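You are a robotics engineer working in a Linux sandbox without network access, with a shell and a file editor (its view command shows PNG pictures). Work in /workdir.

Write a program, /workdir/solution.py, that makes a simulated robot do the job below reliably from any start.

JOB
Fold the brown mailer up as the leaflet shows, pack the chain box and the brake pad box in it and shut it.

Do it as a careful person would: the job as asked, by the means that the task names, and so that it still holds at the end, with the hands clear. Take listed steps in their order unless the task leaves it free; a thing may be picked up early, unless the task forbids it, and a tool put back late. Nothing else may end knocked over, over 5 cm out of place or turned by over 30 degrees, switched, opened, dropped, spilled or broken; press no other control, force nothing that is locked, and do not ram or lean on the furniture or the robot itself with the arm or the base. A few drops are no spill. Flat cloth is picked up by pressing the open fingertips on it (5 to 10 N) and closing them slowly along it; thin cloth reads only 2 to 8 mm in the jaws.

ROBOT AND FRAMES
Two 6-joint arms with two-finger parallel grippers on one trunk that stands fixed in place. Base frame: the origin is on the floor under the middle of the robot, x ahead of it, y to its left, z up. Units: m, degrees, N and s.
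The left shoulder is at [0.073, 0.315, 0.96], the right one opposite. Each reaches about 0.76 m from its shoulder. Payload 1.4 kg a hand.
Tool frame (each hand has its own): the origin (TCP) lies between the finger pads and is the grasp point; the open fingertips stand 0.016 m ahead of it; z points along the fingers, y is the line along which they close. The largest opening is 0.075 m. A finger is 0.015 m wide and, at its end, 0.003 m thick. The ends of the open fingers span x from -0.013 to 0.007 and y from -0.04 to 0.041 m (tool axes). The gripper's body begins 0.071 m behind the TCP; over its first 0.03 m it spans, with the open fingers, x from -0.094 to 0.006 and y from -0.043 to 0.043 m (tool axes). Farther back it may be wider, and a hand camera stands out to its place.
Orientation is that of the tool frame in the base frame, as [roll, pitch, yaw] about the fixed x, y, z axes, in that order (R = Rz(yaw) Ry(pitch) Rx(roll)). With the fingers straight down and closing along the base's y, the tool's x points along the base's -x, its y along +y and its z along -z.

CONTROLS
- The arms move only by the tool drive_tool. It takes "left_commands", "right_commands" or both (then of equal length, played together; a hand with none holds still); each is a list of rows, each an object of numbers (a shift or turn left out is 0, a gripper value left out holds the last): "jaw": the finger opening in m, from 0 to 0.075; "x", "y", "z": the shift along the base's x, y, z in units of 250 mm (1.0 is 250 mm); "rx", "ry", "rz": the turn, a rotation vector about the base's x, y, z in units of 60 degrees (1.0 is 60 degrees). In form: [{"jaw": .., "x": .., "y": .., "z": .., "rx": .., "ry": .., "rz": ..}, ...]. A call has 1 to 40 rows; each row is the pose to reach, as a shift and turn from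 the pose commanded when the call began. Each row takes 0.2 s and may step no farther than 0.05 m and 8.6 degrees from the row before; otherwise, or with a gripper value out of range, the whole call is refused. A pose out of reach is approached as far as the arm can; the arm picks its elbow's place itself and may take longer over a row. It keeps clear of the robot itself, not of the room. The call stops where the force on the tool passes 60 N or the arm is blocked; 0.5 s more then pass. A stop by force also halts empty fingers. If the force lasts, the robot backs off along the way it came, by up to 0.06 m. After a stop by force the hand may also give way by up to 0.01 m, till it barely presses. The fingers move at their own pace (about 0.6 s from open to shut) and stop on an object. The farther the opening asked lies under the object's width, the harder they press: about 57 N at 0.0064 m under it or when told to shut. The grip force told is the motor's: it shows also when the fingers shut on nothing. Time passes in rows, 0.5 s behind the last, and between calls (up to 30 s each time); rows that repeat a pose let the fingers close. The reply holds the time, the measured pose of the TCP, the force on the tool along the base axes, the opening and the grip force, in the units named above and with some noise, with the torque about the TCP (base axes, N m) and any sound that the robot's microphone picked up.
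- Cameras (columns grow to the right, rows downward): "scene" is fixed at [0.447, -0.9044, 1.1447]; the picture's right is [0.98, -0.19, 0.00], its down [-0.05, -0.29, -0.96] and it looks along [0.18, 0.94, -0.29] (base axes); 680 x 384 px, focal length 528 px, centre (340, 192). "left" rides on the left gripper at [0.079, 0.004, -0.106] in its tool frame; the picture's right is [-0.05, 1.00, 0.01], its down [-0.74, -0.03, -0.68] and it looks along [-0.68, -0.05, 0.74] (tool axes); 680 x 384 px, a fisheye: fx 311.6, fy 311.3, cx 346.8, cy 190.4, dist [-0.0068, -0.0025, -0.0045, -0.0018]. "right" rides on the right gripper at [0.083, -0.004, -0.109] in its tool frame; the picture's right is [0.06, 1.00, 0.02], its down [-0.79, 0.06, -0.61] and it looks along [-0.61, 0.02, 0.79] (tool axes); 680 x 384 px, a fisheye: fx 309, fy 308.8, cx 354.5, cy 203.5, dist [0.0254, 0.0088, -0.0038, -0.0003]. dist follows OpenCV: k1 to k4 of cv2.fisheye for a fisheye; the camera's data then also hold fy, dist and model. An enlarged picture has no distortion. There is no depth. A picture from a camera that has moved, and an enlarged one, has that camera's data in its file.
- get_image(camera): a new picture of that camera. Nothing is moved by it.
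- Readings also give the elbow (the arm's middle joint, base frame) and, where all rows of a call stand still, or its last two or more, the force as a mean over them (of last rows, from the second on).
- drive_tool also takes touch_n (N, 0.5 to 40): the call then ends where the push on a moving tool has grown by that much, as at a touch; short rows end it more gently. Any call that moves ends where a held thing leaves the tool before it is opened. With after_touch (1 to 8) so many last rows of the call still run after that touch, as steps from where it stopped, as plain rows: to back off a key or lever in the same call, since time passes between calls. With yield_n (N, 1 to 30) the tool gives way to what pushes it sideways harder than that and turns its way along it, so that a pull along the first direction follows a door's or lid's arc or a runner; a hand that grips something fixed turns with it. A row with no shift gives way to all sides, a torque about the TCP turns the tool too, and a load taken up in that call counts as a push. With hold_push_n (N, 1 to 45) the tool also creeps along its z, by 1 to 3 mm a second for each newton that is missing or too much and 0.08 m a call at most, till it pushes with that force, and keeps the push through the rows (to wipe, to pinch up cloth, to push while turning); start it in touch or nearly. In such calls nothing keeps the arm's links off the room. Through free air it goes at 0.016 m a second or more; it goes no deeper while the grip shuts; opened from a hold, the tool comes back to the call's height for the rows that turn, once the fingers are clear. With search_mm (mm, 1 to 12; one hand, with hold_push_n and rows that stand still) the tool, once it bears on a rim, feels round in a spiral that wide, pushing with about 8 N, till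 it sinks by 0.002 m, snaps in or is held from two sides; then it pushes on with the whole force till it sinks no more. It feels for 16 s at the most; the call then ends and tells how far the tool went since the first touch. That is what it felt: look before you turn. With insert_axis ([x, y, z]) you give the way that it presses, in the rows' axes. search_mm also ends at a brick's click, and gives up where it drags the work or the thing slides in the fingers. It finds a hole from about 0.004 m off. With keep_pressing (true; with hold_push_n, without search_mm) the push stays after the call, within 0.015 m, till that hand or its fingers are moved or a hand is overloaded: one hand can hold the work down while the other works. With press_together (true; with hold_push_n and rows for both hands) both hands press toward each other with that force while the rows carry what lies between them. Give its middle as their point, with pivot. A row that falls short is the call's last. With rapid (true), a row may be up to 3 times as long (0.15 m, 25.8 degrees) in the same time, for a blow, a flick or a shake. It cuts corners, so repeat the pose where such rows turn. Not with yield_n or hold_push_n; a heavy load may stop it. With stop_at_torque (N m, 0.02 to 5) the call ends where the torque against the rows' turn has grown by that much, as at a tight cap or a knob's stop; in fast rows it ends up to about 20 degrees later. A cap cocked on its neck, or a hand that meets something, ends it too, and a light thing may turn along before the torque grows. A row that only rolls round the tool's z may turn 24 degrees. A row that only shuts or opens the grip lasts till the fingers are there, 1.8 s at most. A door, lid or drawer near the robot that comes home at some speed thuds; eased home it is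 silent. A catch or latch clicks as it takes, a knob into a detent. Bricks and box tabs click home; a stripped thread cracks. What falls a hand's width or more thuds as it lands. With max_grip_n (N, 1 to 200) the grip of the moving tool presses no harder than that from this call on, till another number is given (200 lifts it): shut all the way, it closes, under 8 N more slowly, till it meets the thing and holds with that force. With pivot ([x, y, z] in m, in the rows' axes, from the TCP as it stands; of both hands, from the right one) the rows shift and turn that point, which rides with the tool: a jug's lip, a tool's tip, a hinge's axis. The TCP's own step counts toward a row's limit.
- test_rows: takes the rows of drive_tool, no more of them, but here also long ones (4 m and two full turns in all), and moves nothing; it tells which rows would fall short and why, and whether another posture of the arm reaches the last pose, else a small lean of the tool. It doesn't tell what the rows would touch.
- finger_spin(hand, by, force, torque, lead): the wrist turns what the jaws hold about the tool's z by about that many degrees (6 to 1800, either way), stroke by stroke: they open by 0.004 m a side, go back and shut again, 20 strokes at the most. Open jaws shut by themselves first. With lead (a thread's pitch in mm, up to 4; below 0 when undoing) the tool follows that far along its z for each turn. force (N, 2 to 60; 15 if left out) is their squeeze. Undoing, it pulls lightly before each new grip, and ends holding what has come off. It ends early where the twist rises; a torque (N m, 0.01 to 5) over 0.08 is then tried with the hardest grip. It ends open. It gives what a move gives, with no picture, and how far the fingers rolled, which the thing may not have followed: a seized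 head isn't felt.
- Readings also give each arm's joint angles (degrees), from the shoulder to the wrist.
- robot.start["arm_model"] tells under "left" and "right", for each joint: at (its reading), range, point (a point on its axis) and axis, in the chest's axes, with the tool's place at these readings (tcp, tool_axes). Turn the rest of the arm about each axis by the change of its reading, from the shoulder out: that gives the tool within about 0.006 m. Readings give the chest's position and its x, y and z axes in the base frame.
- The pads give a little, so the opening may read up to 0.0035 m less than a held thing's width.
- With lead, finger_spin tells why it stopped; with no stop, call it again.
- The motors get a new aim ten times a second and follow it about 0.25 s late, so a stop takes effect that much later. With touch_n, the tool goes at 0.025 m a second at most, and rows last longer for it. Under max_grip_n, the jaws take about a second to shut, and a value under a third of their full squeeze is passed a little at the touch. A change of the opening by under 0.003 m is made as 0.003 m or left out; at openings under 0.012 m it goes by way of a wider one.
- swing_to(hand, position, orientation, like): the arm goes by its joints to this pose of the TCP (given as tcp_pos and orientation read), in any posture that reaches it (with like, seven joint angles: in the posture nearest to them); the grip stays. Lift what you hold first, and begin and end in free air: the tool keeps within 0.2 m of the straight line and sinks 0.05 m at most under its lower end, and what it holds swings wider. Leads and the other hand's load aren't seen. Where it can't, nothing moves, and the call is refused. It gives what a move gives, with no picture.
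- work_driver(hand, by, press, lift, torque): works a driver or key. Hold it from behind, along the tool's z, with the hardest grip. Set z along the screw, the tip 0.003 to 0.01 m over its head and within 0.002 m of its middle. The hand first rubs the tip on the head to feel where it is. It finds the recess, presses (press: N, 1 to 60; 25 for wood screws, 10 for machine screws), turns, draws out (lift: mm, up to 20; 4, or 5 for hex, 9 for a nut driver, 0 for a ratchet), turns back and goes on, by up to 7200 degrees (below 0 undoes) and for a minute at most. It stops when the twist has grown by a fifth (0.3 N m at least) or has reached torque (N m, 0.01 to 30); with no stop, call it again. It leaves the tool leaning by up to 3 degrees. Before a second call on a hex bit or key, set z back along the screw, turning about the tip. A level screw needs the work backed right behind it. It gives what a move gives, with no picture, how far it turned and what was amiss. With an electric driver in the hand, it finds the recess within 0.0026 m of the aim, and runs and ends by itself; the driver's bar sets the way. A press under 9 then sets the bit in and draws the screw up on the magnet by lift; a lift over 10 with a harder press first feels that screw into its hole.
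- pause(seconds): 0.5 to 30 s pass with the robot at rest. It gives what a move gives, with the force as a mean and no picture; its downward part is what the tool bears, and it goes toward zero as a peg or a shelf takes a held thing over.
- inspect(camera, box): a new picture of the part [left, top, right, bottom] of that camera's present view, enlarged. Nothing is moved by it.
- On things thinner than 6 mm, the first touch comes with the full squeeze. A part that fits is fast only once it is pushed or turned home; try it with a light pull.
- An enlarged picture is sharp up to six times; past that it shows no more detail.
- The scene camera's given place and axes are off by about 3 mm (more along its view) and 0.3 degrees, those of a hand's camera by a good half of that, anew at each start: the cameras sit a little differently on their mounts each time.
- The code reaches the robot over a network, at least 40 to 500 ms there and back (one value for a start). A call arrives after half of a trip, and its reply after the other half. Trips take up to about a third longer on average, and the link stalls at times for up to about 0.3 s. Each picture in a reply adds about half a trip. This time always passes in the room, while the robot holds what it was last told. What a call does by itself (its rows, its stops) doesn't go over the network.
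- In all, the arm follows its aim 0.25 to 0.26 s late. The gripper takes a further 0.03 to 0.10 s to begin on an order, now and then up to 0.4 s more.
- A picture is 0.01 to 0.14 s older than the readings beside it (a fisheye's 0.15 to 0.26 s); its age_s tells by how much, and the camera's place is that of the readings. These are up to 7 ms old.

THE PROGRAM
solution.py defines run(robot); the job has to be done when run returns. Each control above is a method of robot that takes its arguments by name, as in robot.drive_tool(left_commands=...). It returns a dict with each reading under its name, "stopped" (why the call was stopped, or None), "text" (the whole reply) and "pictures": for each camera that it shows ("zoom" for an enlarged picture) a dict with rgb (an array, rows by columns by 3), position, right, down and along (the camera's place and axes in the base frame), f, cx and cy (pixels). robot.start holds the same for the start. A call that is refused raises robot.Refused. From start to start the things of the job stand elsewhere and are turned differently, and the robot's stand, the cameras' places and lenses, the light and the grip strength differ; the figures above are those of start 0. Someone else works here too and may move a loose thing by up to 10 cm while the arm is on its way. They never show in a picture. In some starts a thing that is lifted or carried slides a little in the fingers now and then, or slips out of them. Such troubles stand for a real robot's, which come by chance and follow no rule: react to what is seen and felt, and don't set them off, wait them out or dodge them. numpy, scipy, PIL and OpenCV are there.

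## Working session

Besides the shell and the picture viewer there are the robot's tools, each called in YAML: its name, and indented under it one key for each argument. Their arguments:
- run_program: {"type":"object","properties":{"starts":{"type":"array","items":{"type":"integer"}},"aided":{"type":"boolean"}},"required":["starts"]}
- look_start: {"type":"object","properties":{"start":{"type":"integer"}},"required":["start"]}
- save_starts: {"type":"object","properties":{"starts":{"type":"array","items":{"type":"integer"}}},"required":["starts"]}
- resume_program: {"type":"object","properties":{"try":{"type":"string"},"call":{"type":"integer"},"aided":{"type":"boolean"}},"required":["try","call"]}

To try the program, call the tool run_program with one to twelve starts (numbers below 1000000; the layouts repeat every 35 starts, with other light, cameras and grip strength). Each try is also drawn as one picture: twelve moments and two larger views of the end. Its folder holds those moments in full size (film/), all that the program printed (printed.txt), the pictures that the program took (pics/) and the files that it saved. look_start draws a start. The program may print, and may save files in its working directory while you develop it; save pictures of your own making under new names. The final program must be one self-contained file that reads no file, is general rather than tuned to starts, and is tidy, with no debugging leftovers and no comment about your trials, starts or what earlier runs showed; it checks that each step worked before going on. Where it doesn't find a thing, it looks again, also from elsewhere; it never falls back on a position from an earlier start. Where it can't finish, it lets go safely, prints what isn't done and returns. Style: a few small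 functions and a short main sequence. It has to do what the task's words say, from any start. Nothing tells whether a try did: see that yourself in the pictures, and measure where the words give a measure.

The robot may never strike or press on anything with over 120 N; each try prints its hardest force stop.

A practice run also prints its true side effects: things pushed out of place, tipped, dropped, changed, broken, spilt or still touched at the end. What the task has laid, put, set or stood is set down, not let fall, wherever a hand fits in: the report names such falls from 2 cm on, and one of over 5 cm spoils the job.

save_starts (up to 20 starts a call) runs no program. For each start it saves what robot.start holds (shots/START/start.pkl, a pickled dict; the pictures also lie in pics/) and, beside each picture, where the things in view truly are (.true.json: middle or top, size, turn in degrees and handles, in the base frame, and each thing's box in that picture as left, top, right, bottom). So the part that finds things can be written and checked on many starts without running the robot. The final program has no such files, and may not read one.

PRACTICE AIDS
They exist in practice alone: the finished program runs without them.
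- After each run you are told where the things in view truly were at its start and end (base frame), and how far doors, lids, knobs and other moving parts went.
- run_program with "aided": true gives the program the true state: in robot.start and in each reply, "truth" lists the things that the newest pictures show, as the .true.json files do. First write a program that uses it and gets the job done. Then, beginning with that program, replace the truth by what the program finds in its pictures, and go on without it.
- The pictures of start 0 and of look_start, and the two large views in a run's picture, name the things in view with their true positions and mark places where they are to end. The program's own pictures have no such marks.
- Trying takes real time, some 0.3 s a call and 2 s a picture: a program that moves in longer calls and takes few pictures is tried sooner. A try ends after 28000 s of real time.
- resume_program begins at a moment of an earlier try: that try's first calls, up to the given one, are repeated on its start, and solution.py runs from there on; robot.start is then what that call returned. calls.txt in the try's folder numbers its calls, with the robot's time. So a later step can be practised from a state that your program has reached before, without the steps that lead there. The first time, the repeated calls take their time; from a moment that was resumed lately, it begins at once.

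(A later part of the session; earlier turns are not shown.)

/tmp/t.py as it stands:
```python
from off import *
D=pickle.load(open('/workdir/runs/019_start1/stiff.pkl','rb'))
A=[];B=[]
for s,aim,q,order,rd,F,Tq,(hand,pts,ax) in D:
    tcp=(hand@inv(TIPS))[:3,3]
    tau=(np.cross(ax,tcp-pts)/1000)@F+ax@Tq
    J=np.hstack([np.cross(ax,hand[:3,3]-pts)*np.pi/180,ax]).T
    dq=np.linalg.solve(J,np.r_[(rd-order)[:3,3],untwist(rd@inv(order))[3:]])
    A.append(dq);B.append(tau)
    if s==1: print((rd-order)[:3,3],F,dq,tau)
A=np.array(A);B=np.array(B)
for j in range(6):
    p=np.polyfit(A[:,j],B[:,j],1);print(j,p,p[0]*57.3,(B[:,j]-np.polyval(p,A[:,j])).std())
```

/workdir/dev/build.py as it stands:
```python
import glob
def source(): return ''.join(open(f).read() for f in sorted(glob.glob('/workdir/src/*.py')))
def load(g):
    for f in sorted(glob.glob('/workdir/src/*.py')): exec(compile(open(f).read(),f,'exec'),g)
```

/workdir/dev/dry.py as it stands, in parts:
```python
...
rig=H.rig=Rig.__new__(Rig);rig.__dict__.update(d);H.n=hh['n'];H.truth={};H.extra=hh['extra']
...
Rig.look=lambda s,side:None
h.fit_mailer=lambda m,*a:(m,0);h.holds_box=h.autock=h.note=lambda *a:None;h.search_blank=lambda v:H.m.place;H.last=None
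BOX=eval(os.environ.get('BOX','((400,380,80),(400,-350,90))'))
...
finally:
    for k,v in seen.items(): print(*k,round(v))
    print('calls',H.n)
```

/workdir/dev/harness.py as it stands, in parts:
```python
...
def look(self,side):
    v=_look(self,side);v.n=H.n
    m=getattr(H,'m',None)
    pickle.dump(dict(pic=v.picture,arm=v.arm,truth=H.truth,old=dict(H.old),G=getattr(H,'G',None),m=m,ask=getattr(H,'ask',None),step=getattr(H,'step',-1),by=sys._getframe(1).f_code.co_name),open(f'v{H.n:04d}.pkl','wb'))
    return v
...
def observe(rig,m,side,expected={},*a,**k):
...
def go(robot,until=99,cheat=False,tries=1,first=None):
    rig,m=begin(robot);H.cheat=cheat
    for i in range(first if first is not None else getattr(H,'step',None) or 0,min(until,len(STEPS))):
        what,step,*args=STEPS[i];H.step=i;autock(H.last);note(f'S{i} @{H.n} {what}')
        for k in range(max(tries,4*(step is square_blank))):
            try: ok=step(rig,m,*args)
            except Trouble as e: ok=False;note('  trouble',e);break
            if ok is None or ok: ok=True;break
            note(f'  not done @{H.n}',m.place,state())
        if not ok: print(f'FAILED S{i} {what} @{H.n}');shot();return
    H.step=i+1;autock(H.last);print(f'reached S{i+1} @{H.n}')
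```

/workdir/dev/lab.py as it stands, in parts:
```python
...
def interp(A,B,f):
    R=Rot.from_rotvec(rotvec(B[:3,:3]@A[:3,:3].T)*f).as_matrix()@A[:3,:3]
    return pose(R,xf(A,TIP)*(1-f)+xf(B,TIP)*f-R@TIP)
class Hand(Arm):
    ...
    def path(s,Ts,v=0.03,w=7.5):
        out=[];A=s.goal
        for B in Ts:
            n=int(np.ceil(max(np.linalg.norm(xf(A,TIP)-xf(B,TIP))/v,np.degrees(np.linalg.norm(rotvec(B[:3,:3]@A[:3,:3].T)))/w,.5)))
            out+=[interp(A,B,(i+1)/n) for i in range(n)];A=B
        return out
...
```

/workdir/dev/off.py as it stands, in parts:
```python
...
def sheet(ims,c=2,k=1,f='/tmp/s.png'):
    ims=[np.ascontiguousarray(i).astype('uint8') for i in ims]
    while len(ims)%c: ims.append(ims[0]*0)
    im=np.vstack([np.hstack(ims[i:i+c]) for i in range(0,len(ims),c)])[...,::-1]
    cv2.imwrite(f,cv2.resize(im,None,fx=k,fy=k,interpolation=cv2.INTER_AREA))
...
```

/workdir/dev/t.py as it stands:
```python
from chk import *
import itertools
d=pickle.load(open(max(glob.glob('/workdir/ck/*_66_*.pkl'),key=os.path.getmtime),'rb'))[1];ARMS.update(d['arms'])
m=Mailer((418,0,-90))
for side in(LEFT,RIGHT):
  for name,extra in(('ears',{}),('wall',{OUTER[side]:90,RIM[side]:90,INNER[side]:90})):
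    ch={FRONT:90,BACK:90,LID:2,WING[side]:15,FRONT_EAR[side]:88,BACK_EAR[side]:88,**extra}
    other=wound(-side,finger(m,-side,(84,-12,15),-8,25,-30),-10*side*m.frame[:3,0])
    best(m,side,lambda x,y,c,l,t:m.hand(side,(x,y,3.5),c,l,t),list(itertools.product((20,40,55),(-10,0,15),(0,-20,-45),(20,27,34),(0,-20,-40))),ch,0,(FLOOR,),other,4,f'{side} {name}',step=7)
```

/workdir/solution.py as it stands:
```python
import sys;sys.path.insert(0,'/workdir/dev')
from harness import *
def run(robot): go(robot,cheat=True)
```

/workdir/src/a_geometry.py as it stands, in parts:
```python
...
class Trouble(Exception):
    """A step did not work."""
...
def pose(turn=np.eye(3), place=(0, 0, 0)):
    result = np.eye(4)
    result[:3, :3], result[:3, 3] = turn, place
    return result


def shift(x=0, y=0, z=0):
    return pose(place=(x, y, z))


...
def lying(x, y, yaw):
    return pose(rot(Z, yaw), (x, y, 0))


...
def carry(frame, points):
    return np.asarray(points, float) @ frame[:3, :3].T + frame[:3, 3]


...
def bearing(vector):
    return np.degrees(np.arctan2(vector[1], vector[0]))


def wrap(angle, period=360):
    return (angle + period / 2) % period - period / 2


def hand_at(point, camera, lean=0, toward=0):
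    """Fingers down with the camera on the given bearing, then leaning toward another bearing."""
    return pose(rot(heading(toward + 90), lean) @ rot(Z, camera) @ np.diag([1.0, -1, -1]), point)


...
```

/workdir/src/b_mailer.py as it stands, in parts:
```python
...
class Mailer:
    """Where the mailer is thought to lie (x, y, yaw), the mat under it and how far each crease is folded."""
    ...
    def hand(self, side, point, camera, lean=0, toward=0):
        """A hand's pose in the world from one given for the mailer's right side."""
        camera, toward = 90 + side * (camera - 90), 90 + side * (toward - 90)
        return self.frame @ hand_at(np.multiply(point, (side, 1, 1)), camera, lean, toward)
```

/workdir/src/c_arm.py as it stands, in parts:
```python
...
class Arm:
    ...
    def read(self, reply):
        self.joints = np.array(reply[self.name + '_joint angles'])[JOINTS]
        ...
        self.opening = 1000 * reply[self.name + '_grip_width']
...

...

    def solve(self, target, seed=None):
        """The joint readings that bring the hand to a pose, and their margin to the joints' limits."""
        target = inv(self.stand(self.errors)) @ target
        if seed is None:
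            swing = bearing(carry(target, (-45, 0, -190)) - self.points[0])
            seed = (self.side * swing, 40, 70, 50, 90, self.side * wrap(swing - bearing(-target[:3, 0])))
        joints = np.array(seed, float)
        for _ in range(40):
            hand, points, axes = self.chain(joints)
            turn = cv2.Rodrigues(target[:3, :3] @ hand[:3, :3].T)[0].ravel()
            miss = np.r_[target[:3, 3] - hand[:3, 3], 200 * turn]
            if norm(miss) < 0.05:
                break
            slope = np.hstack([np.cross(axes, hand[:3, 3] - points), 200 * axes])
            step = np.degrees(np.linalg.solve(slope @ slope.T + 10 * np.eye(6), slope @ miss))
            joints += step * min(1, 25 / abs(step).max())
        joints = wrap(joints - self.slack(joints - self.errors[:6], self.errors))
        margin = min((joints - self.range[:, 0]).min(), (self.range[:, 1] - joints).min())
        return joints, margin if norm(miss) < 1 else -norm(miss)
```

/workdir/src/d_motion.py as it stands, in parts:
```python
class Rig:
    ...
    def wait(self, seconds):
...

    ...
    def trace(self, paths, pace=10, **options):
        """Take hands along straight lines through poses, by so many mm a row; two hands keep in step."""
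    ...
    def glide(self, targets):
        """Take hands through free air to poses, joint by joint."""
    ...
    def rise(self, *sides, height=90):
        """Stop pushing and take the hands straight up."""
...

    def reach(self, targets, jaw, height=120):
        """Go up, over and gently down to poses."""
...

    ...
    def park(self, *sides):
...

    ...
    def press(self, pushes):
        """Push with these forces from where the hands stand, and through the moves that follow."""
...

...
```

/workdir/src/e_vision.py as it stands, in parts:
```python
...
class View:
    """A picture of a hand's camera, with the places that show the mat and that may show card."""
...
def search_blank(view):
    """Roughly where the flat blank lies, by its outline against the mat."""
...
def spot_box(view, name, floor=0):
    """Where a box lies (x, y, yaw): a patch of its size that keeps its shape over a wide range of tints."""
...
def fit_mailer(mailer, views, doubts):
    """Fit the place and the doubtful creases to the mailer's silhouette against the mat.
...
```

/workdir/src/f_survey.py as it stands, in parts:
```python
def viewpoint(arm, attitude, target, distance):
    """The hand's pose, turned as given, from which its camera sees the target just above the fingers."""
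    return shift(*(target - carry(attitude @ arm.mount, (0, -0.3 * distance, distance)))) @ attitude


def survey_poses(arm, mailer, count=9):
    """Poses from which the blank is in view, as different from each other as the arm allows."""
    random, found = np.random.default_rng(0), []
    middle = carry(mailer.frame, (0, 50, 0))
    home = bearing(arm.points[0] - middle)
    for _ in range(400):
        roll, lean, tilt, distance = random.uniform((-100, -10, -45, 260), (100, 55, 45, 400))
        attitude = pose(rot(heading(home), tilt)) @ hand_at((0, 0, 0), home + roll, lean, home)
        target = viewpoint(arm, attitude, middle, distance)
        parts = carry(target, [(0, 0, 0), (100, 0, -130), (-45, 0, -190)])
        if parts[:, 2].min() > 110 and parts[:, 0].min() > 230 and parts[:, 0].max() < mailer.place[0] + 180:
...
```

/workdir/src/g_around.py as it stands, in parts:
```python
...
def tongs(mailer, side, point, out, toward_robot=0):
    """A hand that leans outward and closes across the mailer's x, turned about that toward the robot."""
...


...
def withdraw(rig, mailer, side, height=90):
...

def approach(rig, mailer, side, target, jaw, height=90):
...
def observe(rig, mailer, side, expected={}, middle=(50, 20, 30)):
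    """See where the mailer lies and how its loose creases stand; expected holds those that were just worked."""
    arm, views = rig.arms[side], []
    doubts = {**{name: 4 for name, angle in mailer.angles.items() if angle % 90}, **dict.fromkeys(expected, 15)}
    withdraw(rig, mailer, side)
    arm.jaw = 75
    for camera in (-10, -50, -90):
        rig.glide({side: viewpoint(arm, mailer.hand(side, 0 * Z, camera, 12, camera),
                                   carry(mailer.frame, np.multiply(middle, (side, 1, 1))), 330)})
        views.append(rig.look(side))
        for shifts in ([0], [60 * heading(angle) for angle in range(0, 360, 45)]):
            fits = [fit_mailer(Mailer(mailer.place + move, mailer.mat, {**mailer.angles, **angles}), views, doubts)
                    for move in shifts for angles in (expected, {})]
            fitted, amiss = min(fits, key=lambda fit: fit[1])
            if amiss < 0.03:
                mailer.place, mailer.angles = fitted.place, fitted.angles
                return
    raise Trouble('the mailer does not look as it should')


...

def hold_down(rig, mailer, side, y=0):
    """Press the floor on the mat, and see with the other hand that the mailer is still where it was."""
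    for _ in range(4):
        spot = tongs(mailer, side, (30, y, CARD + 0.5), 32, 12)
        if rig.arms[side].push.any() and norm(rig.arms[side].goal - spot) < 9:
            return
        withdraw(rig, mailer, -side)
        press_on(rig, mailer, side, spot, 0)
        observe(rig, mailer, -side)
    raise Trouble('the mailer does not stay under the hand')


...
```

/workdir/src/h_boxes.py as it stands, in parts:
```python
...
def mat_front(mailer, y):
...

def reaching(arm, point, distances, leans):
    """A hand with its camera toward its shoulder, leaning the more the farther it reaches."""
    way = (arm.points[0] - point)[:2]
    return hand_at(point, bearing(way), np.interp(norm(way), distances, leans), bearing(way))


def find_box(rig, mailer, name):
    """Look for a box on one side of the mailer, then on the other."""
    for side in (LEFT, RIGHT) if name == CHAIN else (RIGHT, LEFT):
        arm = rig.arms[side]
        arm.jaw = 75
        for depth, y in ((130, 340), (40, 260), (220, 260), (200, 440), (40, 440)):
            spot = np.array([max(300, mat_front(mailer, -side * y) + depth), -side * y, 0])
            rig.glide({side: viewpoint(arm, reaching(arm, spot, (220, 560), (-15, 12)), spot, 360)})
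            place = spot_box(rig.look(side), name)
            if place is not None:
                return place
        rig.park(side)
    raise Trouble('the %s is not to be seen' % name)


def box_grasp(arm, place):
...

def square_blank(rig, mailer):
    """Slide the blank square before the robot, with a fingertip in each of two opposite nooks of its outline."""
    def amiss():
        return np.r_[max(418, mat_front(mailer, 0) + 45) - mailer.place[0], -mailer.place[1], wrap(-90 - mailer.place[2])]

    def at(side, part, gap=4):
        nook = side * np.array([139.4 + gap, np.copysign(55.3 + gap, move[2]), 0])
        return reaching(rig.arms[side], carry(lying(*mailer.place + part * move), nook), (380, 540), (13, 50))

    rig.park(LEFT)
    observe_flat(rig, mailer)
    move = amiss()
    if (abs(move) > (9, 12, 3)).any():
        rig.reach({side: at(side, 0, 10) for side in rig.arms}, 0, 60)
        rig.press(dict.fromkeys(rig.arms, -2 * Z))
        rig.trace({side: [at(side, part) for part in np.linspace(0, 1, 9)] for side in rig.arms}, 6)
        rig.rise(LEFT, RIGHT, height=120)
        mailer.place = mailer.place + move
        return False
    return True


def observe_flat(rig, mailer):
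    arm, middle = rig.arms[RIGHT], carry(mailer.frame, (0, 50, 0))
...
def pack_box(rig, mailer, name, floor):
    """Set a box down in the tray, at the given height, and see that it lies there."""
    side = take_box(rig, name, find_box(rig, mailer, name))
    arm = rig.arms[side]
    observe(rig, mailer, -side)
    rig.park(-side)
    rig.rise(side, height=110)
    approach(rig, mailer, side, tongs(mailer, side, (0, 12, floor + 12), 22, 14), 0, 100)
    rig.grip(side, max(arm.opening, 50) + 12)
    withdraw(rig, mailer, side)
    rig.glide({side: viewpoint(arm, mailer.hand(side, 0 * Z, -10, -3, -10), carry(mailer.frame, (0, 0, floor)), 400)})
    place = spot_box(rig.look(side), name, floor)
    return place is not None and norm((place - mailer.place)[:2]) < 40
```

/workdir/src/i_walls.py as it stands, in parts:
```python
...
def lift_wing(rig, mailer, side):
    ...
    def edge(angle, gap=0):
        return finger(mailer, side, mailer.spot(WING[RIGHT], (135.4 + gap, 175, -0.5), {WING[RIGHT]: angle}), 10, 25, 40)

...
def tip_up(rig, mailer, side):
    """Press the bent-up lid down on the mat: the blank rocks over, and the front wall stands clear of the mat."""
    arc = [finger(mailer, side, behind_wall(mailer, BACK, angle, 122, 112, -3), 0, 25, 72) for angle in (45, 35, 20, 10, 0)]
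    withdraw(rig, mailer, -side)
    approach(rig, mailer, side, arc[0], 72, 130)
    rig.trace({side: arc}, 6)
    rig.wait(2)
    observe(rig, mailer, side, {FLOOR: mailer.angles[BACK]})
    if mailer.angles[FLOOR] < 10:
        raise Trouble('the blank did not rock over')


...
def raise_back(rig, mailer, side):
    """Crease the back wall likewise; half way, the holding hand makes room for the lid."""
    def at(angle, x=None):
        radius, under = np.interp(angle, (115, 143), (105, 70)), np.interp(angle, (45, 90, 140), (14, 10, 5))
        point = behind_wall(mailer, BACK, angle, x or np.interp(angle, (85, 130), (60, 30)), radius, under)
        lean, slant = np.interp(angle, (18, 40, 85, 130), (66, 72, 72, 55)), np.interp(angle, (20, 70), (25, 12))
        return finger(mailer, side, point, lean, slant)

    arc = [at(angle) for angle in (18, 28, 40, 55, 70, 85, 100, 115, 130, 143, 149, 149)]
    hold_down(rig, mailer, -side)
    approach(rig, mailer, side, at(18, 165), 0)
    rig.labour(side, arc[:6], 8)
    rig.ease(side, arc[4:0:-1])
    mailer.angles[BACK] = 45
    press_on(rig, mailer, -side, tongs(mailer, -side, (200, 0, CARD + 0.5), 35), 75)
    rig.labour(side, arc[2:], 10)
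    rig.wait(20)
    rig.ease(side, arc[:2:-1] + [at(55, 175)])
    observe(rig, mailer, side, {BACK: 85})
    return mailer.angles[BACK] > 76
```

```bash
cd /workdir/dev; sed -i "s/for name,extra in(('ears',{}),('wall',\(.*\))):/for name,extra in(('wall',\1),):/; s/itertools.product(.*)),ch,0/itertools.product((44,50,56),(-22,-14,-6,2),(12,0,-12),(17,20,23),(-20,-35,-50,-65))),ch,0/; s/other,4,/other,7,/" t.py; time python t.py
```

```text
-1 wall (50, -14, 0, 20, -35) 3 tf:j53 fw:fing4 arms5 | (56, -6, 0, 20, -50) 3 liw:fing3 fw:body4 arms5 | (50, -6, 0, 23, -50) 2 arms2 fw:body3 fw:fing4 | (50, -6, 0, 23, -35) 2 tf:j52 liw:fing2 fw:body3 | (56, -14, 0, 17, -50) 2 arms2 fw:fing2 | (50, -14, 0, 23, -35) 2 liw:fing2 | (44, -14, 0, 23, -35) 2 fw:fing2 arms3
1 wall (50, -14, 0, 20, -35) 4 tf:j54 fw:fing5 arms5 | (56, -6, 0, 20, -50) 3 rwt:fing3 arms5 | (44, -14, 0, 23, -35) 2 fw:fing2 arms3 | (50, -6, 0, 23, -50) 2 arms2 fw:fing5 | (50, 2, 0, 23, -50) 2 arms2 fw:body5 | (56, -14, 0, 17, -50) 2 arms2 fw:fing3 | (50, -6, 0, 23, -35) 2 riw:fing2 tf:j52
real	0m4.311s
user	0m4.481s
sys	0m0.032s
```

```bash
cd /workdir; cat > dev/ed.py <<'E'
import glob
def sub(old,new,n=1):
    hit=[f for f in sorted(glob.glob('/workdir/src/*.py')) if old in open(f).read()]
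    c=sum(open(f).read().count(old) for f in hit)
    assert c==n or (n==0 and c),(c,old[:70])
    for f in hit: s=open(f).read();open(f,'w').write(s.replace(old,new))
def put(name,new):
    """replace a top-level function"""
    import re
    for f in sorted(glob.glob('/workdir/src/*.py')):
        s=open(f).read();k=re.search(r'^def '+name+r'\(.*?(?=^\S|\Z)',s,re.S|re.M)
        if k: open(f,'w').write(s[:k.start()]+(new.strip('\n')+'\n\n\n' if new else '')+s[k.end():]);return
    raise KeyError(name)
E
cd dev; python - <<'E'
from ed import *
sub("def hold_down(rig, mailer, side, y=0):","def hold_down(rig, mailer, side, y=-12):")
sub("spot = tongs(mailer, side, (30, y, CARD + 0.5), 32, 12)","spot = mailer.hand(side, (50, y, CARD + 0.5), 0, 20, -40)")
sub("""    hold_down(rig, mailer, -side)
    approach(rig, mailer, side, at(18, 165), 0)""","""    hold_down(rig, mailer, -side, 5)
    approach(rig, mailer, side, at(18, 165), 0)""")
sub("""    def solve(self""",'''    def handiest(self, poses):
        """The first of these poses that leaves the arm room in its joints, else the one that leaves most."""
        def room(target):
            joints, margin = self.solve(target)
            return min(margin - 10, joints[2] - 70, 0)

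        return max(poses, key=room)

    def solve(self''')
put('viewpoint','''
def viewpoint(arm, attitude, target, distance):
    """The hand's pose, turned as given, from which its camera sees the target just above the fingers."""
    return shift(*(target - carry(attitude @ arm.mount, (0, -0.3 * distance, distance)))) @ attitude


def look_at(rig, side, target, distance, lean, camera=None):
    """A view of a point from the given bearing or else from the shoulder's, with at least so much lean."""
    arm = rig.arms[side]
    camera = bearing(arm.points[0] - target) if camera is None else camera
    arm.jaw = 75
    rig.glide({side: arm.handiest(viewpoint(arm, hand_at(target, camera, lean + more, camera), target, distance)
                                  for more in range(0, 40, 3))})
    return rig.look(side)
''')
sub("""    arm, views = rig.arms[side], []
    doubts""","""    views = []
    doubts""")
sub("""    arm.jaw = 75
    for camera in (-10, -50, -90):
        rig.glide({side: viewpoint(arm, mailer.hand(side, 0 * Z, camera, 12, camera),
                                   carry(mailer.frame, np.multiply(middle, (side, 1, 1))), 330)})
        views.append(rig.look(side))
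""","""    for camera in (100, 135, 170):
        views.append(look_at(rig, side, carry(mailer.frame, np.multiply(middle, (side, 1, 1))), 330, 10, -camera * side))
""")
put('reaching','')
put('observe_flat','')
put('find_box','''
def find_box(rig, mailer, name):
    """Look for a box on one side of the mailer, then on the other."""
    for side in rig.arms:
        withdraw(rig, mailer, side)
    for side in (LEFT, RIGHT) if name == CHAIN else (RIGHT, LEFT):
        for depth, y in ((130, 340), (40, 260), (220, 260), (200, 440), (40, 440)):
            spot = np.array([max(340, mat_front(mailer, -side * y) + depth), -side * y, 0])
            place = spot_box(look_at(rig, side, spot, 360, -15), name)
            if place is not None:
                return place
        rig.park(side)
    raise Trouble('the %s is not to be seen' % name)
''')
sub("""    arm.jaw = 75
    rig.glide({side: viewpoint(arm, box_grasp(arm, place) @ pose(rot(Y, 22)), np.r_[place[:2], 18], 270)})
    place = spot_box(rig.look(side), name)
""","""    place = spot_box(look_at(rig, side, np.r_[place[:2], 18], 290, 3, bearing(box_grasp(arm, place)[:3, 0])), name)
""")
put('square_blank','''
def square_blank(rig, mailer):
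    """Slide the blank square before the robot, with a fingertip in each of two opposite nooks of its outline."""
    def at(side, part, gap=4):
        nook = carry(lying(*mailer.place + part * move), side * np.array([139.4 + gap, np.copysign(55.3 + gap, move[2]), 0]))
        way = (rig.arms[side].points[0] - nook)[:2]
        return hand_at(nook, bearing(way), np.interp(norm(way), (400, 540), (13, 48)), bearing(way))

    rig.park(LEFT)
    view = look_at(rig, RIGHT, carry(mailer.frame, (0, 50, 0)), 350, 5)
    fits = [fit_mailer(Mailer(place, mailer.mat), [view], {}) for place in (mailer.place, search_blank(view))]
    mailer.place = min(fits, key=lambda fit: fit[1])[0].place
    move = np.r_[max(418, mat_front(mailer, 0) + 45) - mailer.place[0], -mailer.place[1], wrap(-90 - mailer.place[2])]
    if (abs(move) < (9, 12, 3)).all():
        return True
    rig.park(RIGHT)
    rig.reach({side: at(side, 0, 10) for side in rig.arms}, 0, 60)
    rig.press(dict.fromkeys(rig.arms, -2 * Z))
    rig.trace({side: [at(side, part) for part in np.linspace(0, 1, 9)] for side in rig.arms}, 6)
    rig.rise(LEFT, RIGHT, height=120)
    mailer.place = mailer.place + move
    return False
''')
sub("""    rig.glide({side: viewpoint(arm, mailer.hand(side, 0 * Z, -10, -3, -10), carry(mailer.frame, (0, 0, floor)), 400)})
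    place = spot_box(rig.look(side), name, floor)
""","""    place = spot_box(look_at(rig, side, carry(mailer.frame, (0, 0, floor)), 380, -6, -135 * side), name, floor)
""")
sub("""    rig.wait(2)
    observe(""","""    rig.wait(2)
    withdraw(rig, mailer, side, 130)
    observe(""")
sub("(0, 12, floor + 12), 22, 14)","(0, 10, floor + 12), 22, 16)")
E
sed -i 's/^h.spot_box=.*/h.spot_box=lambda v,name,floor=0:H.m.place if floor else np.array(BOX[name!=CHAIN],float)\nh.sync=h.shot=lambda *a:None/' dry.py
sed -i 's/    for k,v in seen.items(): print(\*k,round(v))/    out={}\n    for (w,a,n),v in seen.items():\n        if v<-float(os.environ.get("THR",3)): d=out.setdefault(w.split("\/")[0]+" "+a[0],{});d[n]=min(round(v),d.get(n,0))\n    for k,d in out.items(): print(k,*[f"{n}{v}" for n,v in d.items()])/' dry.py
sed -i 's/h.holds_box=h.autock=h.note=lambda \*a:None/h.holds_box=h.autock=lambda *a:None;h.note=lambda *a:"trouble" in a[0] and print(*a)/' dry.py
cd ..; python dev/dry.py 66 "(418,0,-90)"
```

```text
reached S22 @436
bend_back:23 l arms-45
bend_back:24 r J3-4
raise_front:53 r J3-30 rw:fing-11
raise_front:59 l fl:fing-9
raise_back:79 r rw:body-6
raise_back:83 r rw:body-18
square_walls:26 r fw:fing-6
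square_walls:26 l fw:fing-6
lock_side:93 r rw:body-8 tf:j5-3
lock_side:96 r rw:body-7 tf:j5-3 arms-3
pack_box:87 l fw:fing-6
pack_box:94 r rw:fing-8
fold_flap:33 r rw:body-12
fold_flap:35 r rw:body-9
shut_lid:59 r tf:body-16
shut_lid:69 l l:fing-14
calls 436
```

```bash
cd /workdir/dev; python - <<'E'
from ed import *
sub("""    if (abs(move) < (9, 12, 3)).all():
        return True
    rig.park(RIGHT)
""","""    rig.park(RIGHT)
    if (abs(move) < (9, 12, 3)).all():
        return True
""")
sub("""    rig.wait(2)
    withdraw(rig, mailer, side, 130)
""","""    rig.wait(2)
    rig.trace({side: arc[::-1]})
""")
sub("approach(rig, mailer, side, arc[0], 72, 130)","approach(rig, mailer, side, arc[0], 72)")
sub("""max(arm.opening, 50) + 12)
""","""max(arm.opening, 50) + 12)
    rig.trace({side: [arm.goal @ shift(z=-50)]})
""")
E
cd ..; cat > solution.py <<'E'
import sys;sys.path.insert(0,'/workdir/dev')
from harness import *
def run(robot): go(robot,cheat=True,first=3)
E
THR=7 python dev/dry.py 66 "(452,10,-87)"; sed -i 's/first=3/until=3/' solution.py; for p in "(400,-8,-179)" "(470,157,-68)" "(392,-135,-43)" "(468,126,-135)" "(339,120,-49)" "(331,26,-104)"; do python dev/dry.py 66 $p; done;  sed -i 's/,until=3//' solution.py
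```

```text
  trouble a place is out of reach for the right hand
FAILED S3 bending the back wall @71
calls 71
reached S3 @82
square_blank:77 l mat-5 lfe:fing-5
square_blank:77 r platform-25
square_blank:78 l mat-5
square_blank:78 r platform-25
square_blank:79 l mat-5 fw:cam-4
square_blank:79 r platform-23
calls 82
reached S3 @81
calls 81
reached S3 @82
calls 82
reached S3 @82
square_blank:79 l arms-6
square_blank:79 r arms-15
calls 82
reached S3 @82
square_blank:77 l platform-21
square_blank:78 l platform-21
square_blank:79 l platform-21
calls 82
reached S3 @81
square_blank:78 l platform-4
calls 81
```

```bash
cd /workdir/dev; python - <<'E'
from ed import *
sub("return hand_at(nook, bearing(way), np","return hand_at(nook, -100 * side, np")
sub("max(418, mat_front(mailer, 0) + 45)","max(415, mat_front(mailer, 0) + 15)")
sub("{WING[RIGHT]: angle}), 10, 25, 40)","{WING[RIGHT]: angle}), 10, 32, 40)")
sub("122, 112, -3), 0, 25, 72)","122, 112, -3), 0, 34, 72)")
E
cd ..; sed -i 's/cheat=True/cheat=True,first=3/' solution.py; THR=9 python dev/dry.py 66 "(438,10,-87)"; sed -i 's/first=3/until=3/' solution.py; for p in "(400,-8,-179)" "(339,120,-49)" "(331,26,-104)"; do python dev/dry.py 66 $p; done;  sed -i 's/,until=3//' solution.py
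```

```text
reached S22 @435
raise_back:83 r rw:body-18
fold_flap:33 r rw:body-12
shut_lid:59 r J3-18 tf:body-16
shut_lid:69 l l:fing-14
calls 435
reached S3 @82
square_blank:77 l lfe:fing-6
calls 82
reached S3 @82
square_blank:79 l arms-20
square_blank:79 r arms-25
calls 82
reached S3 @81
calls 81
```

run_program:
  starts: [31,0,7,10]
  aided: true

```text
start 31: the program ran to its end; ended at 261 s after 145 calls; force stops 0; side effects: wm box is still touched; picture: runs/068_start31/film.png
truly, at the start (base frame, m): brown mailer middle [0.4, -0.008, 0.734], turned -179.0 degrees; chain box middle [0.373, 0.236, 0.742], turned -19.0 degrees; brown mailer inside top [0.4, -0.012, 0.736], turned -179.0 degrees; brake pad box middle [0.348, -0.402, 0.74], turned 125.0 degrees; brown mailer lid middle [0.404, -0.177, 0.734], turned to -0.0 degrees (shut 90.0, open 0.0); brown mailer right lid wing middle [0.298, -0.18, 0.734], turned to 0.0 degrees (shut 90.0, open 0.0); brown mailer back wall middle [0.402, -0.094, 0.734], turned to -0.0 degrees (shut 90.0, open 0.0); brown mailer tuck flap middle [0.405, -0.257, 0.734], turned to -0.0 degrees (shut 90.0, open 0.0); brown mailer right back ear middle [0.288, -0.094, 0.734], turned to 0.0 degrees (shut 90.0, open 0.0); brown mailer left lid wing middle [0.509, -0.175, 0.734], turned to 0.0 degrees (shut 90.0, open 0.0); brown mailer left back ear middle [0.516, -0.09, 0.734], turned to 0.0 degrees (shut 90.0, open 0.0); brown mailer right outer wall middle [0.275, -0.01, 0.734], turned to -0.0 degrees (shut 90.0, open 0.0); brown mailer right wall top middle [0.24, -0.011, 0.734], turned to -0.0 degrees (shut 90.0, open 0.0); brown mailer right inner wall middle [0.206, -0.012, 0.734], turned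 to -0.0 degrees (shut 90.0, open 0.0); brown mailer left outer wall middle [0.525, -0.005, 0.734], turned to -0.0 degrees (shut 90.0, open 0.0); brown mailer front wall middle [0.398, 0.077, 0.734], turned to 0.0 degrees (shut 90.0, open 0.0)
truly, at the end (base frame, m): brown mailer middle [0.424, -0.005, 0.734], turned -90.0 degrees; chain box middle [0.345, 0.364, 0.742], turned -90.0 degrees; brown mailer inside top [0.428, -0.005, 0.736], turned -90.0 degrees; brake pad box middle [0.348, -0.402, 0.74], turned 125.0 degrees; brown mailer left outer wall middle [0.425, 0.12, 0.734], turned to 0.0 degrees (shut 90.0, open 0.0); brown mailer back wall middle [0.51, -0.005, 0.734], turned to 0.0 degrees (shut 90.0, open 0.0); brown mailer left back ear middle [0.509, 0.108, 0.734], turned to 0.0 degrees (shut 90.0, open 0.0); brown mailer left wall top middle [0.426, 0.155, 0.734], turned to -0.0 degrees (shut 90.0, open 0.0); brown mailer left front ear middle [0.341, 0.11, 0.734], turned to 0.0 degrees (shut 90.0, open 0.0); brown mailer front wall middle [0.339, -0.004, 0.734], turned to 0.0 degrees (shut 90.0, open 0.0); brown mailer left inner wall middle [0.426, 0.19, 0.734], turned to -0.0 degrees (shut 90.0, open 0.0); brown mailer left lid wing middle [0.595, 0.099, 0.734], turned to 0.0 degrees (shut 90.0, open 0.0); brown mailer lid middle [0.594, -0.006, 0.734], turned to -0.0 degrees (shut 90.0, open 0.0); brown mailer right back ear middle [0.507, -0.119, 0.734], turned to 0.0 degrees (shut 90.0, open 0.0); brown mailer right outer wall middle [0.423, -0.13, 0.734], turned to 0.0 degrees (shut 90.0, open 0.0); brown mailer right front ear middle [0.339, -0.118, 0.734], turned to 0.0 degrees (shut 90.0, open 0.0)
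truly, parts that move: brown mailer lid turns from 90 (shut) to 0 (open) degrees: -0 at the start, -0 to 0.2 on the way, -0 at the end; brown mailer right lid wing turns from 90 (shut) to 0 (open) degrees: 0 at the start, -0.4 to 0 on the way, -0 at the end; brown mailer back wall turns from 90 (shut) to 0 (open) degrees: -0 at the start, -0 to 0.1 on the way, 0 at the end; brown mailer tuck flap turns from 90 (shut) to 0 (open) degrees: -0 at the start, -0 to -0 on the way, 0 at the end; brown mailer right back ear turns from 90 (shut) to 0 (open) degrees: 0 at the start, 0 to 0 on the way, 0 at the end; brown mailer left lid wing turns from 90 (shut) to 0 (open) degrees: 0 at the start, 0 to 0 on the way, 0 at the end; brown mailer left back ear turns from 90 (shut) to 0 (open) degrees: 0 at the start, 0 to 0 on the way, 0 at the end; brown mailer right outer wall turns from 90 (shut) to 0 (open) degrees: -0 at the start, -0 to -0 on the way, 0 at the end
FAILED S3 bending the back wall @144

start 0: the program ran to its end; ended at 118 s after 78 calls; force stops 0; side effects: the hand isn't clear of wm pads; picture: runs/068_start0/film.png
truly, at the start (base frame, m): brown mailer middle [0.47, 0.157, 0.738], turned -68.0 degrees; chain box middle [0.553, 0.412, 0.746], turned -140.0 degrees; brown mailer inside top [0.474, 0.158, 0.739], turned -68.0 degrees; brake pad box middle [0.516, -0.217, 0.746], turned 149.0 degrees; brown mailer left inner wall middle [0.397, 0.337, 0.738], turned to 0.0 degrees (shut 90.0, open 0.0); brown mailer left wall top middle [0.41, 0.305, 0.738], turned to 0.0 degrees (shut 90.0, open 0.0); brown mailer left outer wall middle [0.423, 0.273, 0.738], turned to -0.0 degrees (shut 90.0, open 0.0); brown mailer left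 front ear middle [0.349, 0.23, 0.738], turned to -0.0 degrees (shut 90.0, open 0.0); brown mailer left back ear middle [0.505, 0.294, 0.738], turned to 0.0 degrees (shut 90.0, open 0.0)
truly, at the end (base frame, m): brown mailer middle [0.47, 0.157, 0.738], turned -68.0 degrees; chain box middle [0.553, 0.412, 0.746], turned -140.0 degrees; brown mailer inside top [0.474, 0.158, 0.739], turned -68.0 degrees; brake pad box middle [0.459, -0.213, 0.746], turned 149.0 degrees; brown mailer right inner wall middle [0.543, -0.023, 0.738], turned to 0.0 degrees (shut 90.0, open 0.0); brown mailer right wall top middle [0.53, 0.009, 0.738], turned to 0.0 degrees (shut 90.0, open 0.0); brown mailer right front ear middle [0.435, 0.02, 0.738], turned to -0.0 degrees (shut 90.0, open 0.0); brown mailer left inner wall middle [0.397, 0.337, 0.738], turned to 0.0 degrees (shut 90.0, open 0.0); brown mailer right outer wall middle [0.517, 0.041, 0.738], turned to -0.0 degrees (shut 90.0, open 0.0); brown mailer left wall top middle [0.41, 0.305, 0.738], turned to 0.0 degrees (shut 90.0, open 0.0); brown mailer left outer wall middle [0.423, 0.273, 0.738], turned to -0.0 degrees (shut 90.0, open 0.0); brown mailer left front ear middle [0.349, 0.23, 0.738], turned to -0.0 degrees (shut 90.0, open 0.0); brown mailer right back ear middle [0.591, 0.083, 0.738], turned to 0.0 degrees (shut 90.0, open 0.0); brown mailer left back ear middle [0.505, 0.294, 0.738], turned to 0.0 degrees (shut 90.0, open 0.0); brown mailer front wall middle [0.391, 0.125, 0.738], turned to 0.0 degrees (shut 90.0, open 0.0); brown mailer right lid wing middle [0.667, 0.123, 0.738], turned to 0.0 degrees (shut 90.0, open 0.0)
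truly, parts that move: brown mailer left inner wall turns from 90 (shut) to 0 (open) degrees: 0 at the start, 0 to 0 on the way, 0 at the end; brown mailer left wall top turns from 90 (shut) to 0 (open) degrees: 0 at the start, 0 to 0 on the way, 0 at the end; brown mailer left outer wall turns from 90 (shut) to 0 (open) degrees: -0 at the start, -0 to -0 on the way, -0 at the end; brown mailer left front ear turns from 90 (shut) to 0 (open) degrees: -0 at the start, -0 to -0 on the way, -0 at the end; brown mailer left back ear turns from 90 (shut) to 0 (open) degrees: 0 at the start, 0 to 0 on the way, 0 at the end; brown mailer front wall turns from 90 (shut) to 0 (open) degrees: 0 at the start, 0 to 0 on the way, 0 at the end; brown mailer right front ear turns from 90 (shut) to 0 (open) degrees: -0 at the start, -0 to -0 on the way, -0 at the end; brown mailer right outer wall turns from 90 (shut) to 0 (open) degrees: -0 at the start, -0 to -0 on the way, -0 at the end
FAILED S1 moving the brake pad box aside @77

start 7: the program ran to its end; ended at 364 s after 180 calls; force stops 0; side effects: wm box is still touched; picture: runs/068_start7/film.png
truly, at the start (base frame, m): brown mailer middle [0.392, -0.135, 0.734], turned -43.0 degrees; chain box middle [0.402, 0.237, 0.742], turned -143.0 degrees; brown mailer inside top [0.394, -0.133, 0.735], turned -43.0 degrees; brake pad box middle [0.435, -0.438, 0.741], turned 167.0 degrees; brown mailer left inner wall middle [0.25, -0.002, 0.734], turned to -0.0 degrees (shut 90.0, open 0.0); brown mailer left wall top middle [0.275, -0.026, 0.734], turned to -0.0 degrees (shut 90.0, open 0.0); brown mailer left outer wall middle [0.301, -0.05, 0.734], turned to -0.0 degrees (shut 90.0, open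 0.0); brown mailer left back ear middle [0.367, 0.004, 0.734], turned to 0.0 degrees (shut 90.0, open 0.0); brown mailer left lid wing middle [0.431, 0.06, 0.734], turned to 0.0 degrees (shut 90.0, open 0.0); brown mailer left front ear middle [0.251, -0.119, 0.734], turned to -0.0 degrees (shut 90.0, open 0.0); brown mailer back wall middle [0.45, -0.073, 0.734], turned to -0.0 degrees (shut 90.0, open 0.0); brown mailer lid middle [0.508, -0.012, 0.734], turned to -0.0 degrees (shut 90.0, open 0.0); brown mailer front wall middle [0.333, -0.197, 0.734], turned to 0.0 degrees (shut 90.0, open 0.0); brown mailer tuck flap middle [0.563, 0.046, 0.734], turned to -0.0 degrees (shut 90.0, open 0.0); brown mailer right back ear middle [0.532, -0.152, 0.734], turned to 0.0 degrees (shut 90.0, open 0.0); brown mailer right front ear middle [0.417, -0.275, 0.734], turned to -0.0 degrees (shut 90.0, open 0.0)
truly, at the end (base frame, m): brown mailer middle [0.424, -0.003, 0.734], turned -84.0 degrees; chain box middle [0.406, 0.36, 0.742], turned 90.0 degrees; brown mailer inside top [0.428, -0.002, 0.735], turned -84.0 degrees; brake pad box middle [0.435, -0.438, 0.741], turned 167.0 degrees; brown mailer back wall middle [0.507, 0.006, 0.747], turned to 23.4 degrees (shut 90.0, open 0.0); brown mailer front wall middle [0.339, -0.011, 0.734], turned to 0.0 degrees (shut 90.0, open 0.0); brown mailer left back ear middle [0.494, 0.119, 0.746], turned to 0.0 degrees (shut 90.0, open 0.0); brown mailer right back ear middle [0.517, -0.107, 0.746], turned to 0.0 degrees (shut 90.0, open 0.0); brown mailer left outer wall middle [0.412, 0.122, 0.734], turned to 0.4 degrees (shut 90.0, open 0.0); brown mailer lid middle [0.583, 0.014, 0.78], turned to 0.0 degrees (shut 90.0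, open 0.0); brown mailer right outer wall middle [0.437, -0.127, 0.734], turned to 0.3 degrees (shut 90.0, open 0.0); brown mailer left front ear middle [0.329, 0.102, 0.734], turned to 0.0 degrees (shut 90.0, open 0.0); brown mailer left wall top middle [0.408, 0.157, 0.734], turned to 0.0 degrees (shut 90.0, open 0.0); brown mailer right front ear middle [0.352, -0.124, 0.734], turned to 0.1 degrees (shut 90.0, open 0.0); brown mailer right wall top middle [0.441, -0.162, 0.734], turned to 0.0 degrees (shut 90.0, open 0.0); brown mailer left lid wing middle [0.573, 0.118, 0.78], turned to 0.0 degrees (shut 90.0, open 0.0)
truly, parts that move: brown mailer left inner wall turns from 90 (shut) to 0 (open) degrees: -0 at the start, -0 to -0 on the way, -0 at the end; brown mailer left wall top turns from 90 (shut) to 0 (open) degrees: -0 at the start, -0 to -0 on the way, 0 at the end; brown mailer left outer wall turns from 90 (shut) to 0 (open) degrees: -0 at the start, -0 to 0.4 on the way, 0.4 at the end; brown mailer left back ear turns from 90 (shut) to 0 (open) degrees: 0 at the start, 0 to 0 on the way, 0 at the end; brown mailer left lid wing turns from 90 (shut) to 0 (open) degrees: 0 at the start, 0 to 0 on the way, 0 at the end; brown mailer left front ear turns from 90 (shut) to 0 (open) degrees: -0 at the start, -0 to -0 on the way, 0 at the end; brown mailer back wall turns from 90 (shut) to 0 (open) degrees: -0 at the start, -0 to 62.7 on the way, 23.4 at the end; brown mailer lid turns from 90 (shut) to 0 (open) degrees: -0 at the start, -0 to 3.8 on the way, 0 at the end
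FAILED S4 raising the front wall @179

start 10: the program ran to its end; ended at 118 s after 103 calls; force stops 0; side effects: none; picture: runs/068_start10/film.png
truly, at the start (base frame, m): brown mailer middle [0.331, 0.026, 0.742], turned -104.0 degrees; chain box middle [0.27, 0.413, 0.75], turned -180.0 degrees; brown mailer inside top [0.335, 0.025, 0.743], turned -104.0 degrees; brake pad box middle [0.413, -0.234, 0.749], turned 34.0 degrees; brown mailer left inner wall middle [0.379, 0.214, 0.742], turned to 0.0 degrees (shut 90.0, open 0.0); brown mailer left wall top middle [0.371, 0.181, 0.742], turned to 0.0 degrees (shut 90.0, open 0.0); brown mailer left front ear middle [0.278, 0.157, 0.742], turned to -0.0 degrees (shut 90.0, open 0.0); brown mailer left outer wall middle [0.362, 0.147, 0.742], turned to -0.0 degrees (shut 90.0, open 0.0); brown mailer left back ear middle [0.441, 0.115, 0.742], turned to 0.0 degrees (shut 90.0, open 0.0); brown mailer right front ear middle [0.222, -0.063, 0.742], turned to -0.0 degrees (shut 90.0, open 0.0); brown mailer right outer wall middle [0.3, -0.095, 0.742], turned to -0.0 degrees (shut 90.0, open 0.0); brown mailer right wall top middle [0.292, -0.129, 0.742], turned to 0.0 degrees (shut 90.0, open 0.0); brown mailer right inner wall middle [0.283, -0.162, 0.742], turned to 0.0 degrees (shut 90.0, open 0.0); brown mailer front wall middle [0.249, 0.047, 0.742], turned to 0.0 degrees (shut 90.0, open 0.0); brown mailer right back ear middle [0.385, -0.105, 0.742], turned to 0.0 degrees (shut 90.0, open 0.0); brown mailer back wall middle [0.414, 0.005, 0.742], turned to -0.0 degrees (shut 90.0, open 0.0)
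truly, at the end (base frame, m): brown mailer middle [0.331, 0.026, 0.742], turned -104.0 degrees; chain box middle [0.27, 0.413, 0.75], turned -180.0 degrees; brown mailer inside top [0.335, 0.025, 0.743], turned -104.0 degrees; brake pad box middle [0.413, -0.234, 0.749], turned 34.0 degrees; brown mailer left inner wall middle [0.379, 0.214, 0.742], turned to 0.0 degrees (shut 90.0, open 0.0); brown mailer left wall top middle [0.371, 0.181, 0.742], turned to 0.0 degrees (shut 90.0, open 0.0); brown mailer right inner wall middle [0.283, -0.162, 0.742], turned to 0.0 degrees (shut 90.0, open 0.0); brown mailer left front ear middle [0.278, 0.157, 0.742], turned to -0.0 degrees (shut 90.0, open 0.0); brown mailer left outer wall middle [0.362, 0.147, 0.742], turned to -0.0 degrees (shut 90.0, open 0.0); red towel middle [0.547, 0.606, 0.756], its own corners [[0.588, 0.55, 0.741], [0.638, 0.629, 0.741], [0.455, 0.628, 0.741], [0.485, 0.47, 0.741]], 35% lying open; brown mailer right wall top middle [0.292, -0.129, 0.742], turned to 0.0 degrees (shut 90.0, open 0.0); brown mailer right outer wall middle [0.3, -0.095, 0.742], turned to -0.0 degrees (shut 90.0, open 0.0); brown mailer right back ear middle [0.385, -0.105, 0.742], turned to 0.0 degrees (shut 90.0, open 0.0); brown mailer left back ear middle [0.441, 0.115, 0.742], turned to 0.0 degrees (shut 90.0, open 0.0); brown mailer right lid wing middle [0.47, -0.118, 0.742], turned to 0.0 degrees (shut 90.0, open 0.0); brown mailer right front ear middle [0.222, -0.063, 0.742], turned to -0.0 degrees (shut 90.0, open 0.0)
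truly, parts that move: brown mailer left inner wall turns from 90 (shut) to 0 (open) degrees: 0 at the start, 0 to 0 on the way, 0 at the end; brown mailer left wall top turns from 90 (shut) to 0 (open) degrees: 0 at the start, 0 to 0 on the way, 0 at the end; brown mailer left front ear turns from 90 (shut) to 0 (open) degrees: -0 at the start, -0 to -0 on the way, -0 at the end; brown mailer left outer wall turns from 90 (shut) to 0 (open) degrees: -0 at the start, -0 to -0 on the way, -0 at the end; brown mailer left back ear turns from 90 (shut) to 0 (open) degrees: 0 at the start, 0 to 0 on the way, 0 at the end; brown mailer right front ear turns from 90 (shut) to 0 (open) degrees: -0 at the start, -0 to -0 on the way, -0 at the end; brown mailer right outer wall turns from 90 (shut) to 0 (open) degrees: -0 at the start, -0 to -0 on the way, -0 at the end; brown mailer right wall top turns from 90 (shut) to 0 (open) degrees: 0 at the start, 0 to 0 on the way, 0 at the end
FAILED S0 moving the chain box aside @102
```

```bash
cd /workdir; for d in $(ls -d runs/* | tail -4); do echo == $d; cat $d/log.txt | sed 's/  */ /g'; done
```

```text
== runs/068_start0
survey 19 [468.2 161.4 -67.4] res [0.55, 1.03, 0.41] G [-0.2 -0.3 0.6] cpu 7
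S0 @64 moving the chain box aside
S1 @67 moving the brake pad box aside
 trouble the brake pad box is not in the hand
== runs/068_start10
survey 20 [ 325.3 24.7 -104. ] res [0.52, 0.56, 0.55] G [-5.7 -1. -0. ] cpu 7
S0 @70 moving the chain box aside
 trouble the chain box is not to be seen
== runs/068_start31
survey 20 [ 394.3 -5.4 -178.9] res [0.58, 0.9, 0.4] G [-5.7 1.6 0.1] cpu 7
S0 @67 moving the chain box aside
S1 @85 moving the brake pad box aside
S2 @88 laying the blank square
 not done @101 [415. 0. -90.] M[ 6.4 0.3 -4.9] 
 not done @113 [415. 0. -90.] M[ 3.4 2.3 -1.9] 
S3 @118 bending the back wall
 #124 see[ 1.9 0.8 -0.6] 
 #144 see[ 2. 1.9 -0.9] bw=-0/0 rw=2/0 
 not done @144 [418.3 -2.4 -89.9] M[0. 0. 0.] 
== runs/068_start7
survey 20 [ 394. -131. -42.9] res [0.51, 0.85, 0.66] G [1.9 3.6 0.1] cpu 6
S0 @64 moving the chain box aside
S1 @82 moving the brake pad box aside
S2 @88 laying the blank square
 not done @101 [415. 0. -90.] M[ 0. -1.1 0.1] 
S3 @106 bending the back wall
 #118 see[-0.9 2.8 -0. ] FAILED
 #138 see[ 1. -0.5 0.1] bw=29/25 rw=7/0 
S4 @138 raising the front wall
 #155 see[-8. 2. 0.] f=25/25 bw=25/25 rw=0/0 FAILED
 #179 see[ 0.5 2.9 -0.1] fw=-6/0 bw=25/23 rw=0/0 
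 not done @179 [425.9 1. -83.9] M[ 0. 0. -0.] bw=23
```

```bash
cd /workdir; dev/tr 70 78 068_start0; echo; dev/tr 120 135 068_start31; echo; dev/tr 119 127 068_start7;dev/tr 139 168 068_start7; cat >> dev/off.py <<'E'
def lv(run,a=0,b=9999,by=None):
    V=[]
    for f in sorted(glob.glob(f'/workdir/runs/{run}/v*.pkl')):
        n=int(os.path.basename(f)[1:5])
        if a<=n<=b:
            d=pickle.load(open(f,'rb'))
            v=View(d['pic'],d['arm']);v.d=d;v.n=n;v.run=f.split('/')[-2];V.append(v)
    return V
def tplace(v,name='brown mailer'):
    t=v.d['truth'].get(name)
    if t: T=v.d['G']@lying(*1000*np.array(t['centre'][:2]),t['yaw']);return np.r_[T[:2,3],bearing(T[:,0])]
def label(im,t): im=np.ascontiguousarray(im).astype('uint8');cv2.putText(im,str(t),(5,22),0,.7,(255,255,0),2);return im
E
cd dev; cat > t.py <<'E'
from off import *
for v in lv('068_start0',66): print(v.n,tplace(v,PADS),spot_box(v,PADS),v.arm.hand[:3,3])
V=lv('068_start10',71,86)[::2]+lv('068_start7',110,113)+lv('068_start7',136,150)
sheet([label(v.picture['rgb'],v.n) for v in V])
E
python t.py
```

```text
#71 L[-317 -62 200] e[0 0 0] w75 | 
#72 R[319 -132 177] e[0 -1 4] w75 | 
#75 R[362 -98 5] e[-1 1 2] w75 | 
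#76 R[363 -98 4] e[-1 0 0] w0 | 
#77 R[362 -100 20] e[-1 -1 -2] w0 | 

#120 L[-49 29 4] e[1 -1 0] w0 | 
#121 L[-56 21 -8] e[-6 -9 -11] p[0 0 -28] w0 | 
#122 R[141 32 213] e[3 1 0] w75 | 
#125 L[-60 22 -8] e[-6 -9 -11] p[0 0 -28] w0 R[186 -16 131] e[1 -1 1] w40 | 
#126 R[120 174 5] e[0 -1 2] w40 | 
#127 R[118 174 4] e[2 -1 1] w40 | 
#128 R[110 174 5] e[-6 -1 2] p[-6 0 -2] w40 | 
#129 L[-61 21 -8] e[-8 -10 -12] p[0 0 -28] w0 R[74 170 45] e[-24 -5 1] p[-6 0 -2] w40 | 
#130 R[84 169 33] e[-25 -6 3] p[-6 0 -2] w40 | 
#131 R[109 175 29] e[-1 0 -1] w40 | 
#132 R[126 174 30] e[1 -1 -2] w40 | 
#133 R[76 167 37] e[0 1 0] w72 | M[418 -2 -90]
#134 R[66 163 40] e[1 1 -1] w72 | 
#135 R[52 161 44] e[0 -1 0] w72 | 

#119 L[-58 19 -8] e[-6 -10 -11] p[0 0 -28] w0 R[186 -15 132] e[1 0 2] w40 | 
#120 R[119 174 4] e[-1 -1 1] w40 | 
#121 R[118 174 4] e[2 -1 1] w40 | 
#122 L[-61 18 -8] e[-8 -11 -11] p[0 0 -28] w0 R[105 176 6] e[-10 1 3] p[-6 0 -2] w40 | M[414 2 -89]
#123 L[-62 18 -8] e[-9 -11 -11] p[0 0 -28] w0 R[73 170 46] e[-25 -5 2] p[-6 0 -2] w40 | rlw=7
#124 R[84 170 34] e[-26 -5 4] p[-6 0 -2] w40 | 
#125 R[108 173 29] e[-2 -1 0] w40 | 
#126 R[125 173 32] e[0 -2 0] w40 | 
#127 R[82 169 34] e[5 4 -3] w72 | M[416 3 -87] rlw=14
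#139 L[-47 29 3] e[-2 0 0] w0 R[154 13 210] e[-1 0 -1] w75 | M[421 2 -84]
#140 L[-184 -14 129] e[1 1 -1] w0 | 
#141 R[185 -15 130] e[0 0 0] w72 | 
#142 R[85 132 82] e[-1 0 1] w72 | 
#143 R[86 166 5] e[0 0 2] w72 | M[427 3 -84] rlw=1 tilt=25
#145 R[86 133 81] e[0 1 -1] w72 | rlw=6
#146 R[184 -12 130] e[-1 3 0] w72 | 
#147 R[136 -13 216] e[1 0 1] w75 | 
#150 R[87 -41 225] e[-2 0 0] w75 | 
#153 R[47 -61 220] e[0 0 0] w75 | 
#156 R[186 -15 129] e[1 0 0] w0 | 
#157 R[46 -123 24] e[1 -1 0] w0 | 
#158 R[46 -106 4] e[1 -1 1] w0 | 
#159 L[-186 -15 129] e[-1 0 -1] w26 | 
#160 L[11 38 7] e[1 0 3] w26 | M[426 1 -84] bw=24 fw=2 tilt=4
#161 L[3 31 -9] e[-7 -7 -13] p[0 0 -28] w26 R[47 -108 3] e[1 -4 -1] w0 | fw=7 tilt=0
#163 R[46 -109 8] e[1 -5 -4] p[0 1 0] w0 | 
#164 R[41 -96 28] e[-5 4 4] p[-1 2 1] w0 | fw=0
#165 R[43 -85 41] e[-2 6 4] p[0 1 0] w0 | 
#166 R[48 -78 45] e[3 0 -1] w0 | 
#167 R[45 -62 51] e[0 1 0] w0 | 
#168 R[45 -50 53] e[0 0 2] w0 | 
67 [ 517.9 -212.1  149.6] None [410.4 339.  206.2]
70 [ 517.9 -212.1  149.6] [ 513.9 -213.4  149.5] [ 435.2 -328.3  221.5]
74 [ 517.9 -212.1  149.6] [ 516.6 -212.   149. ] [ 469.1 -183.8  176.8]
```

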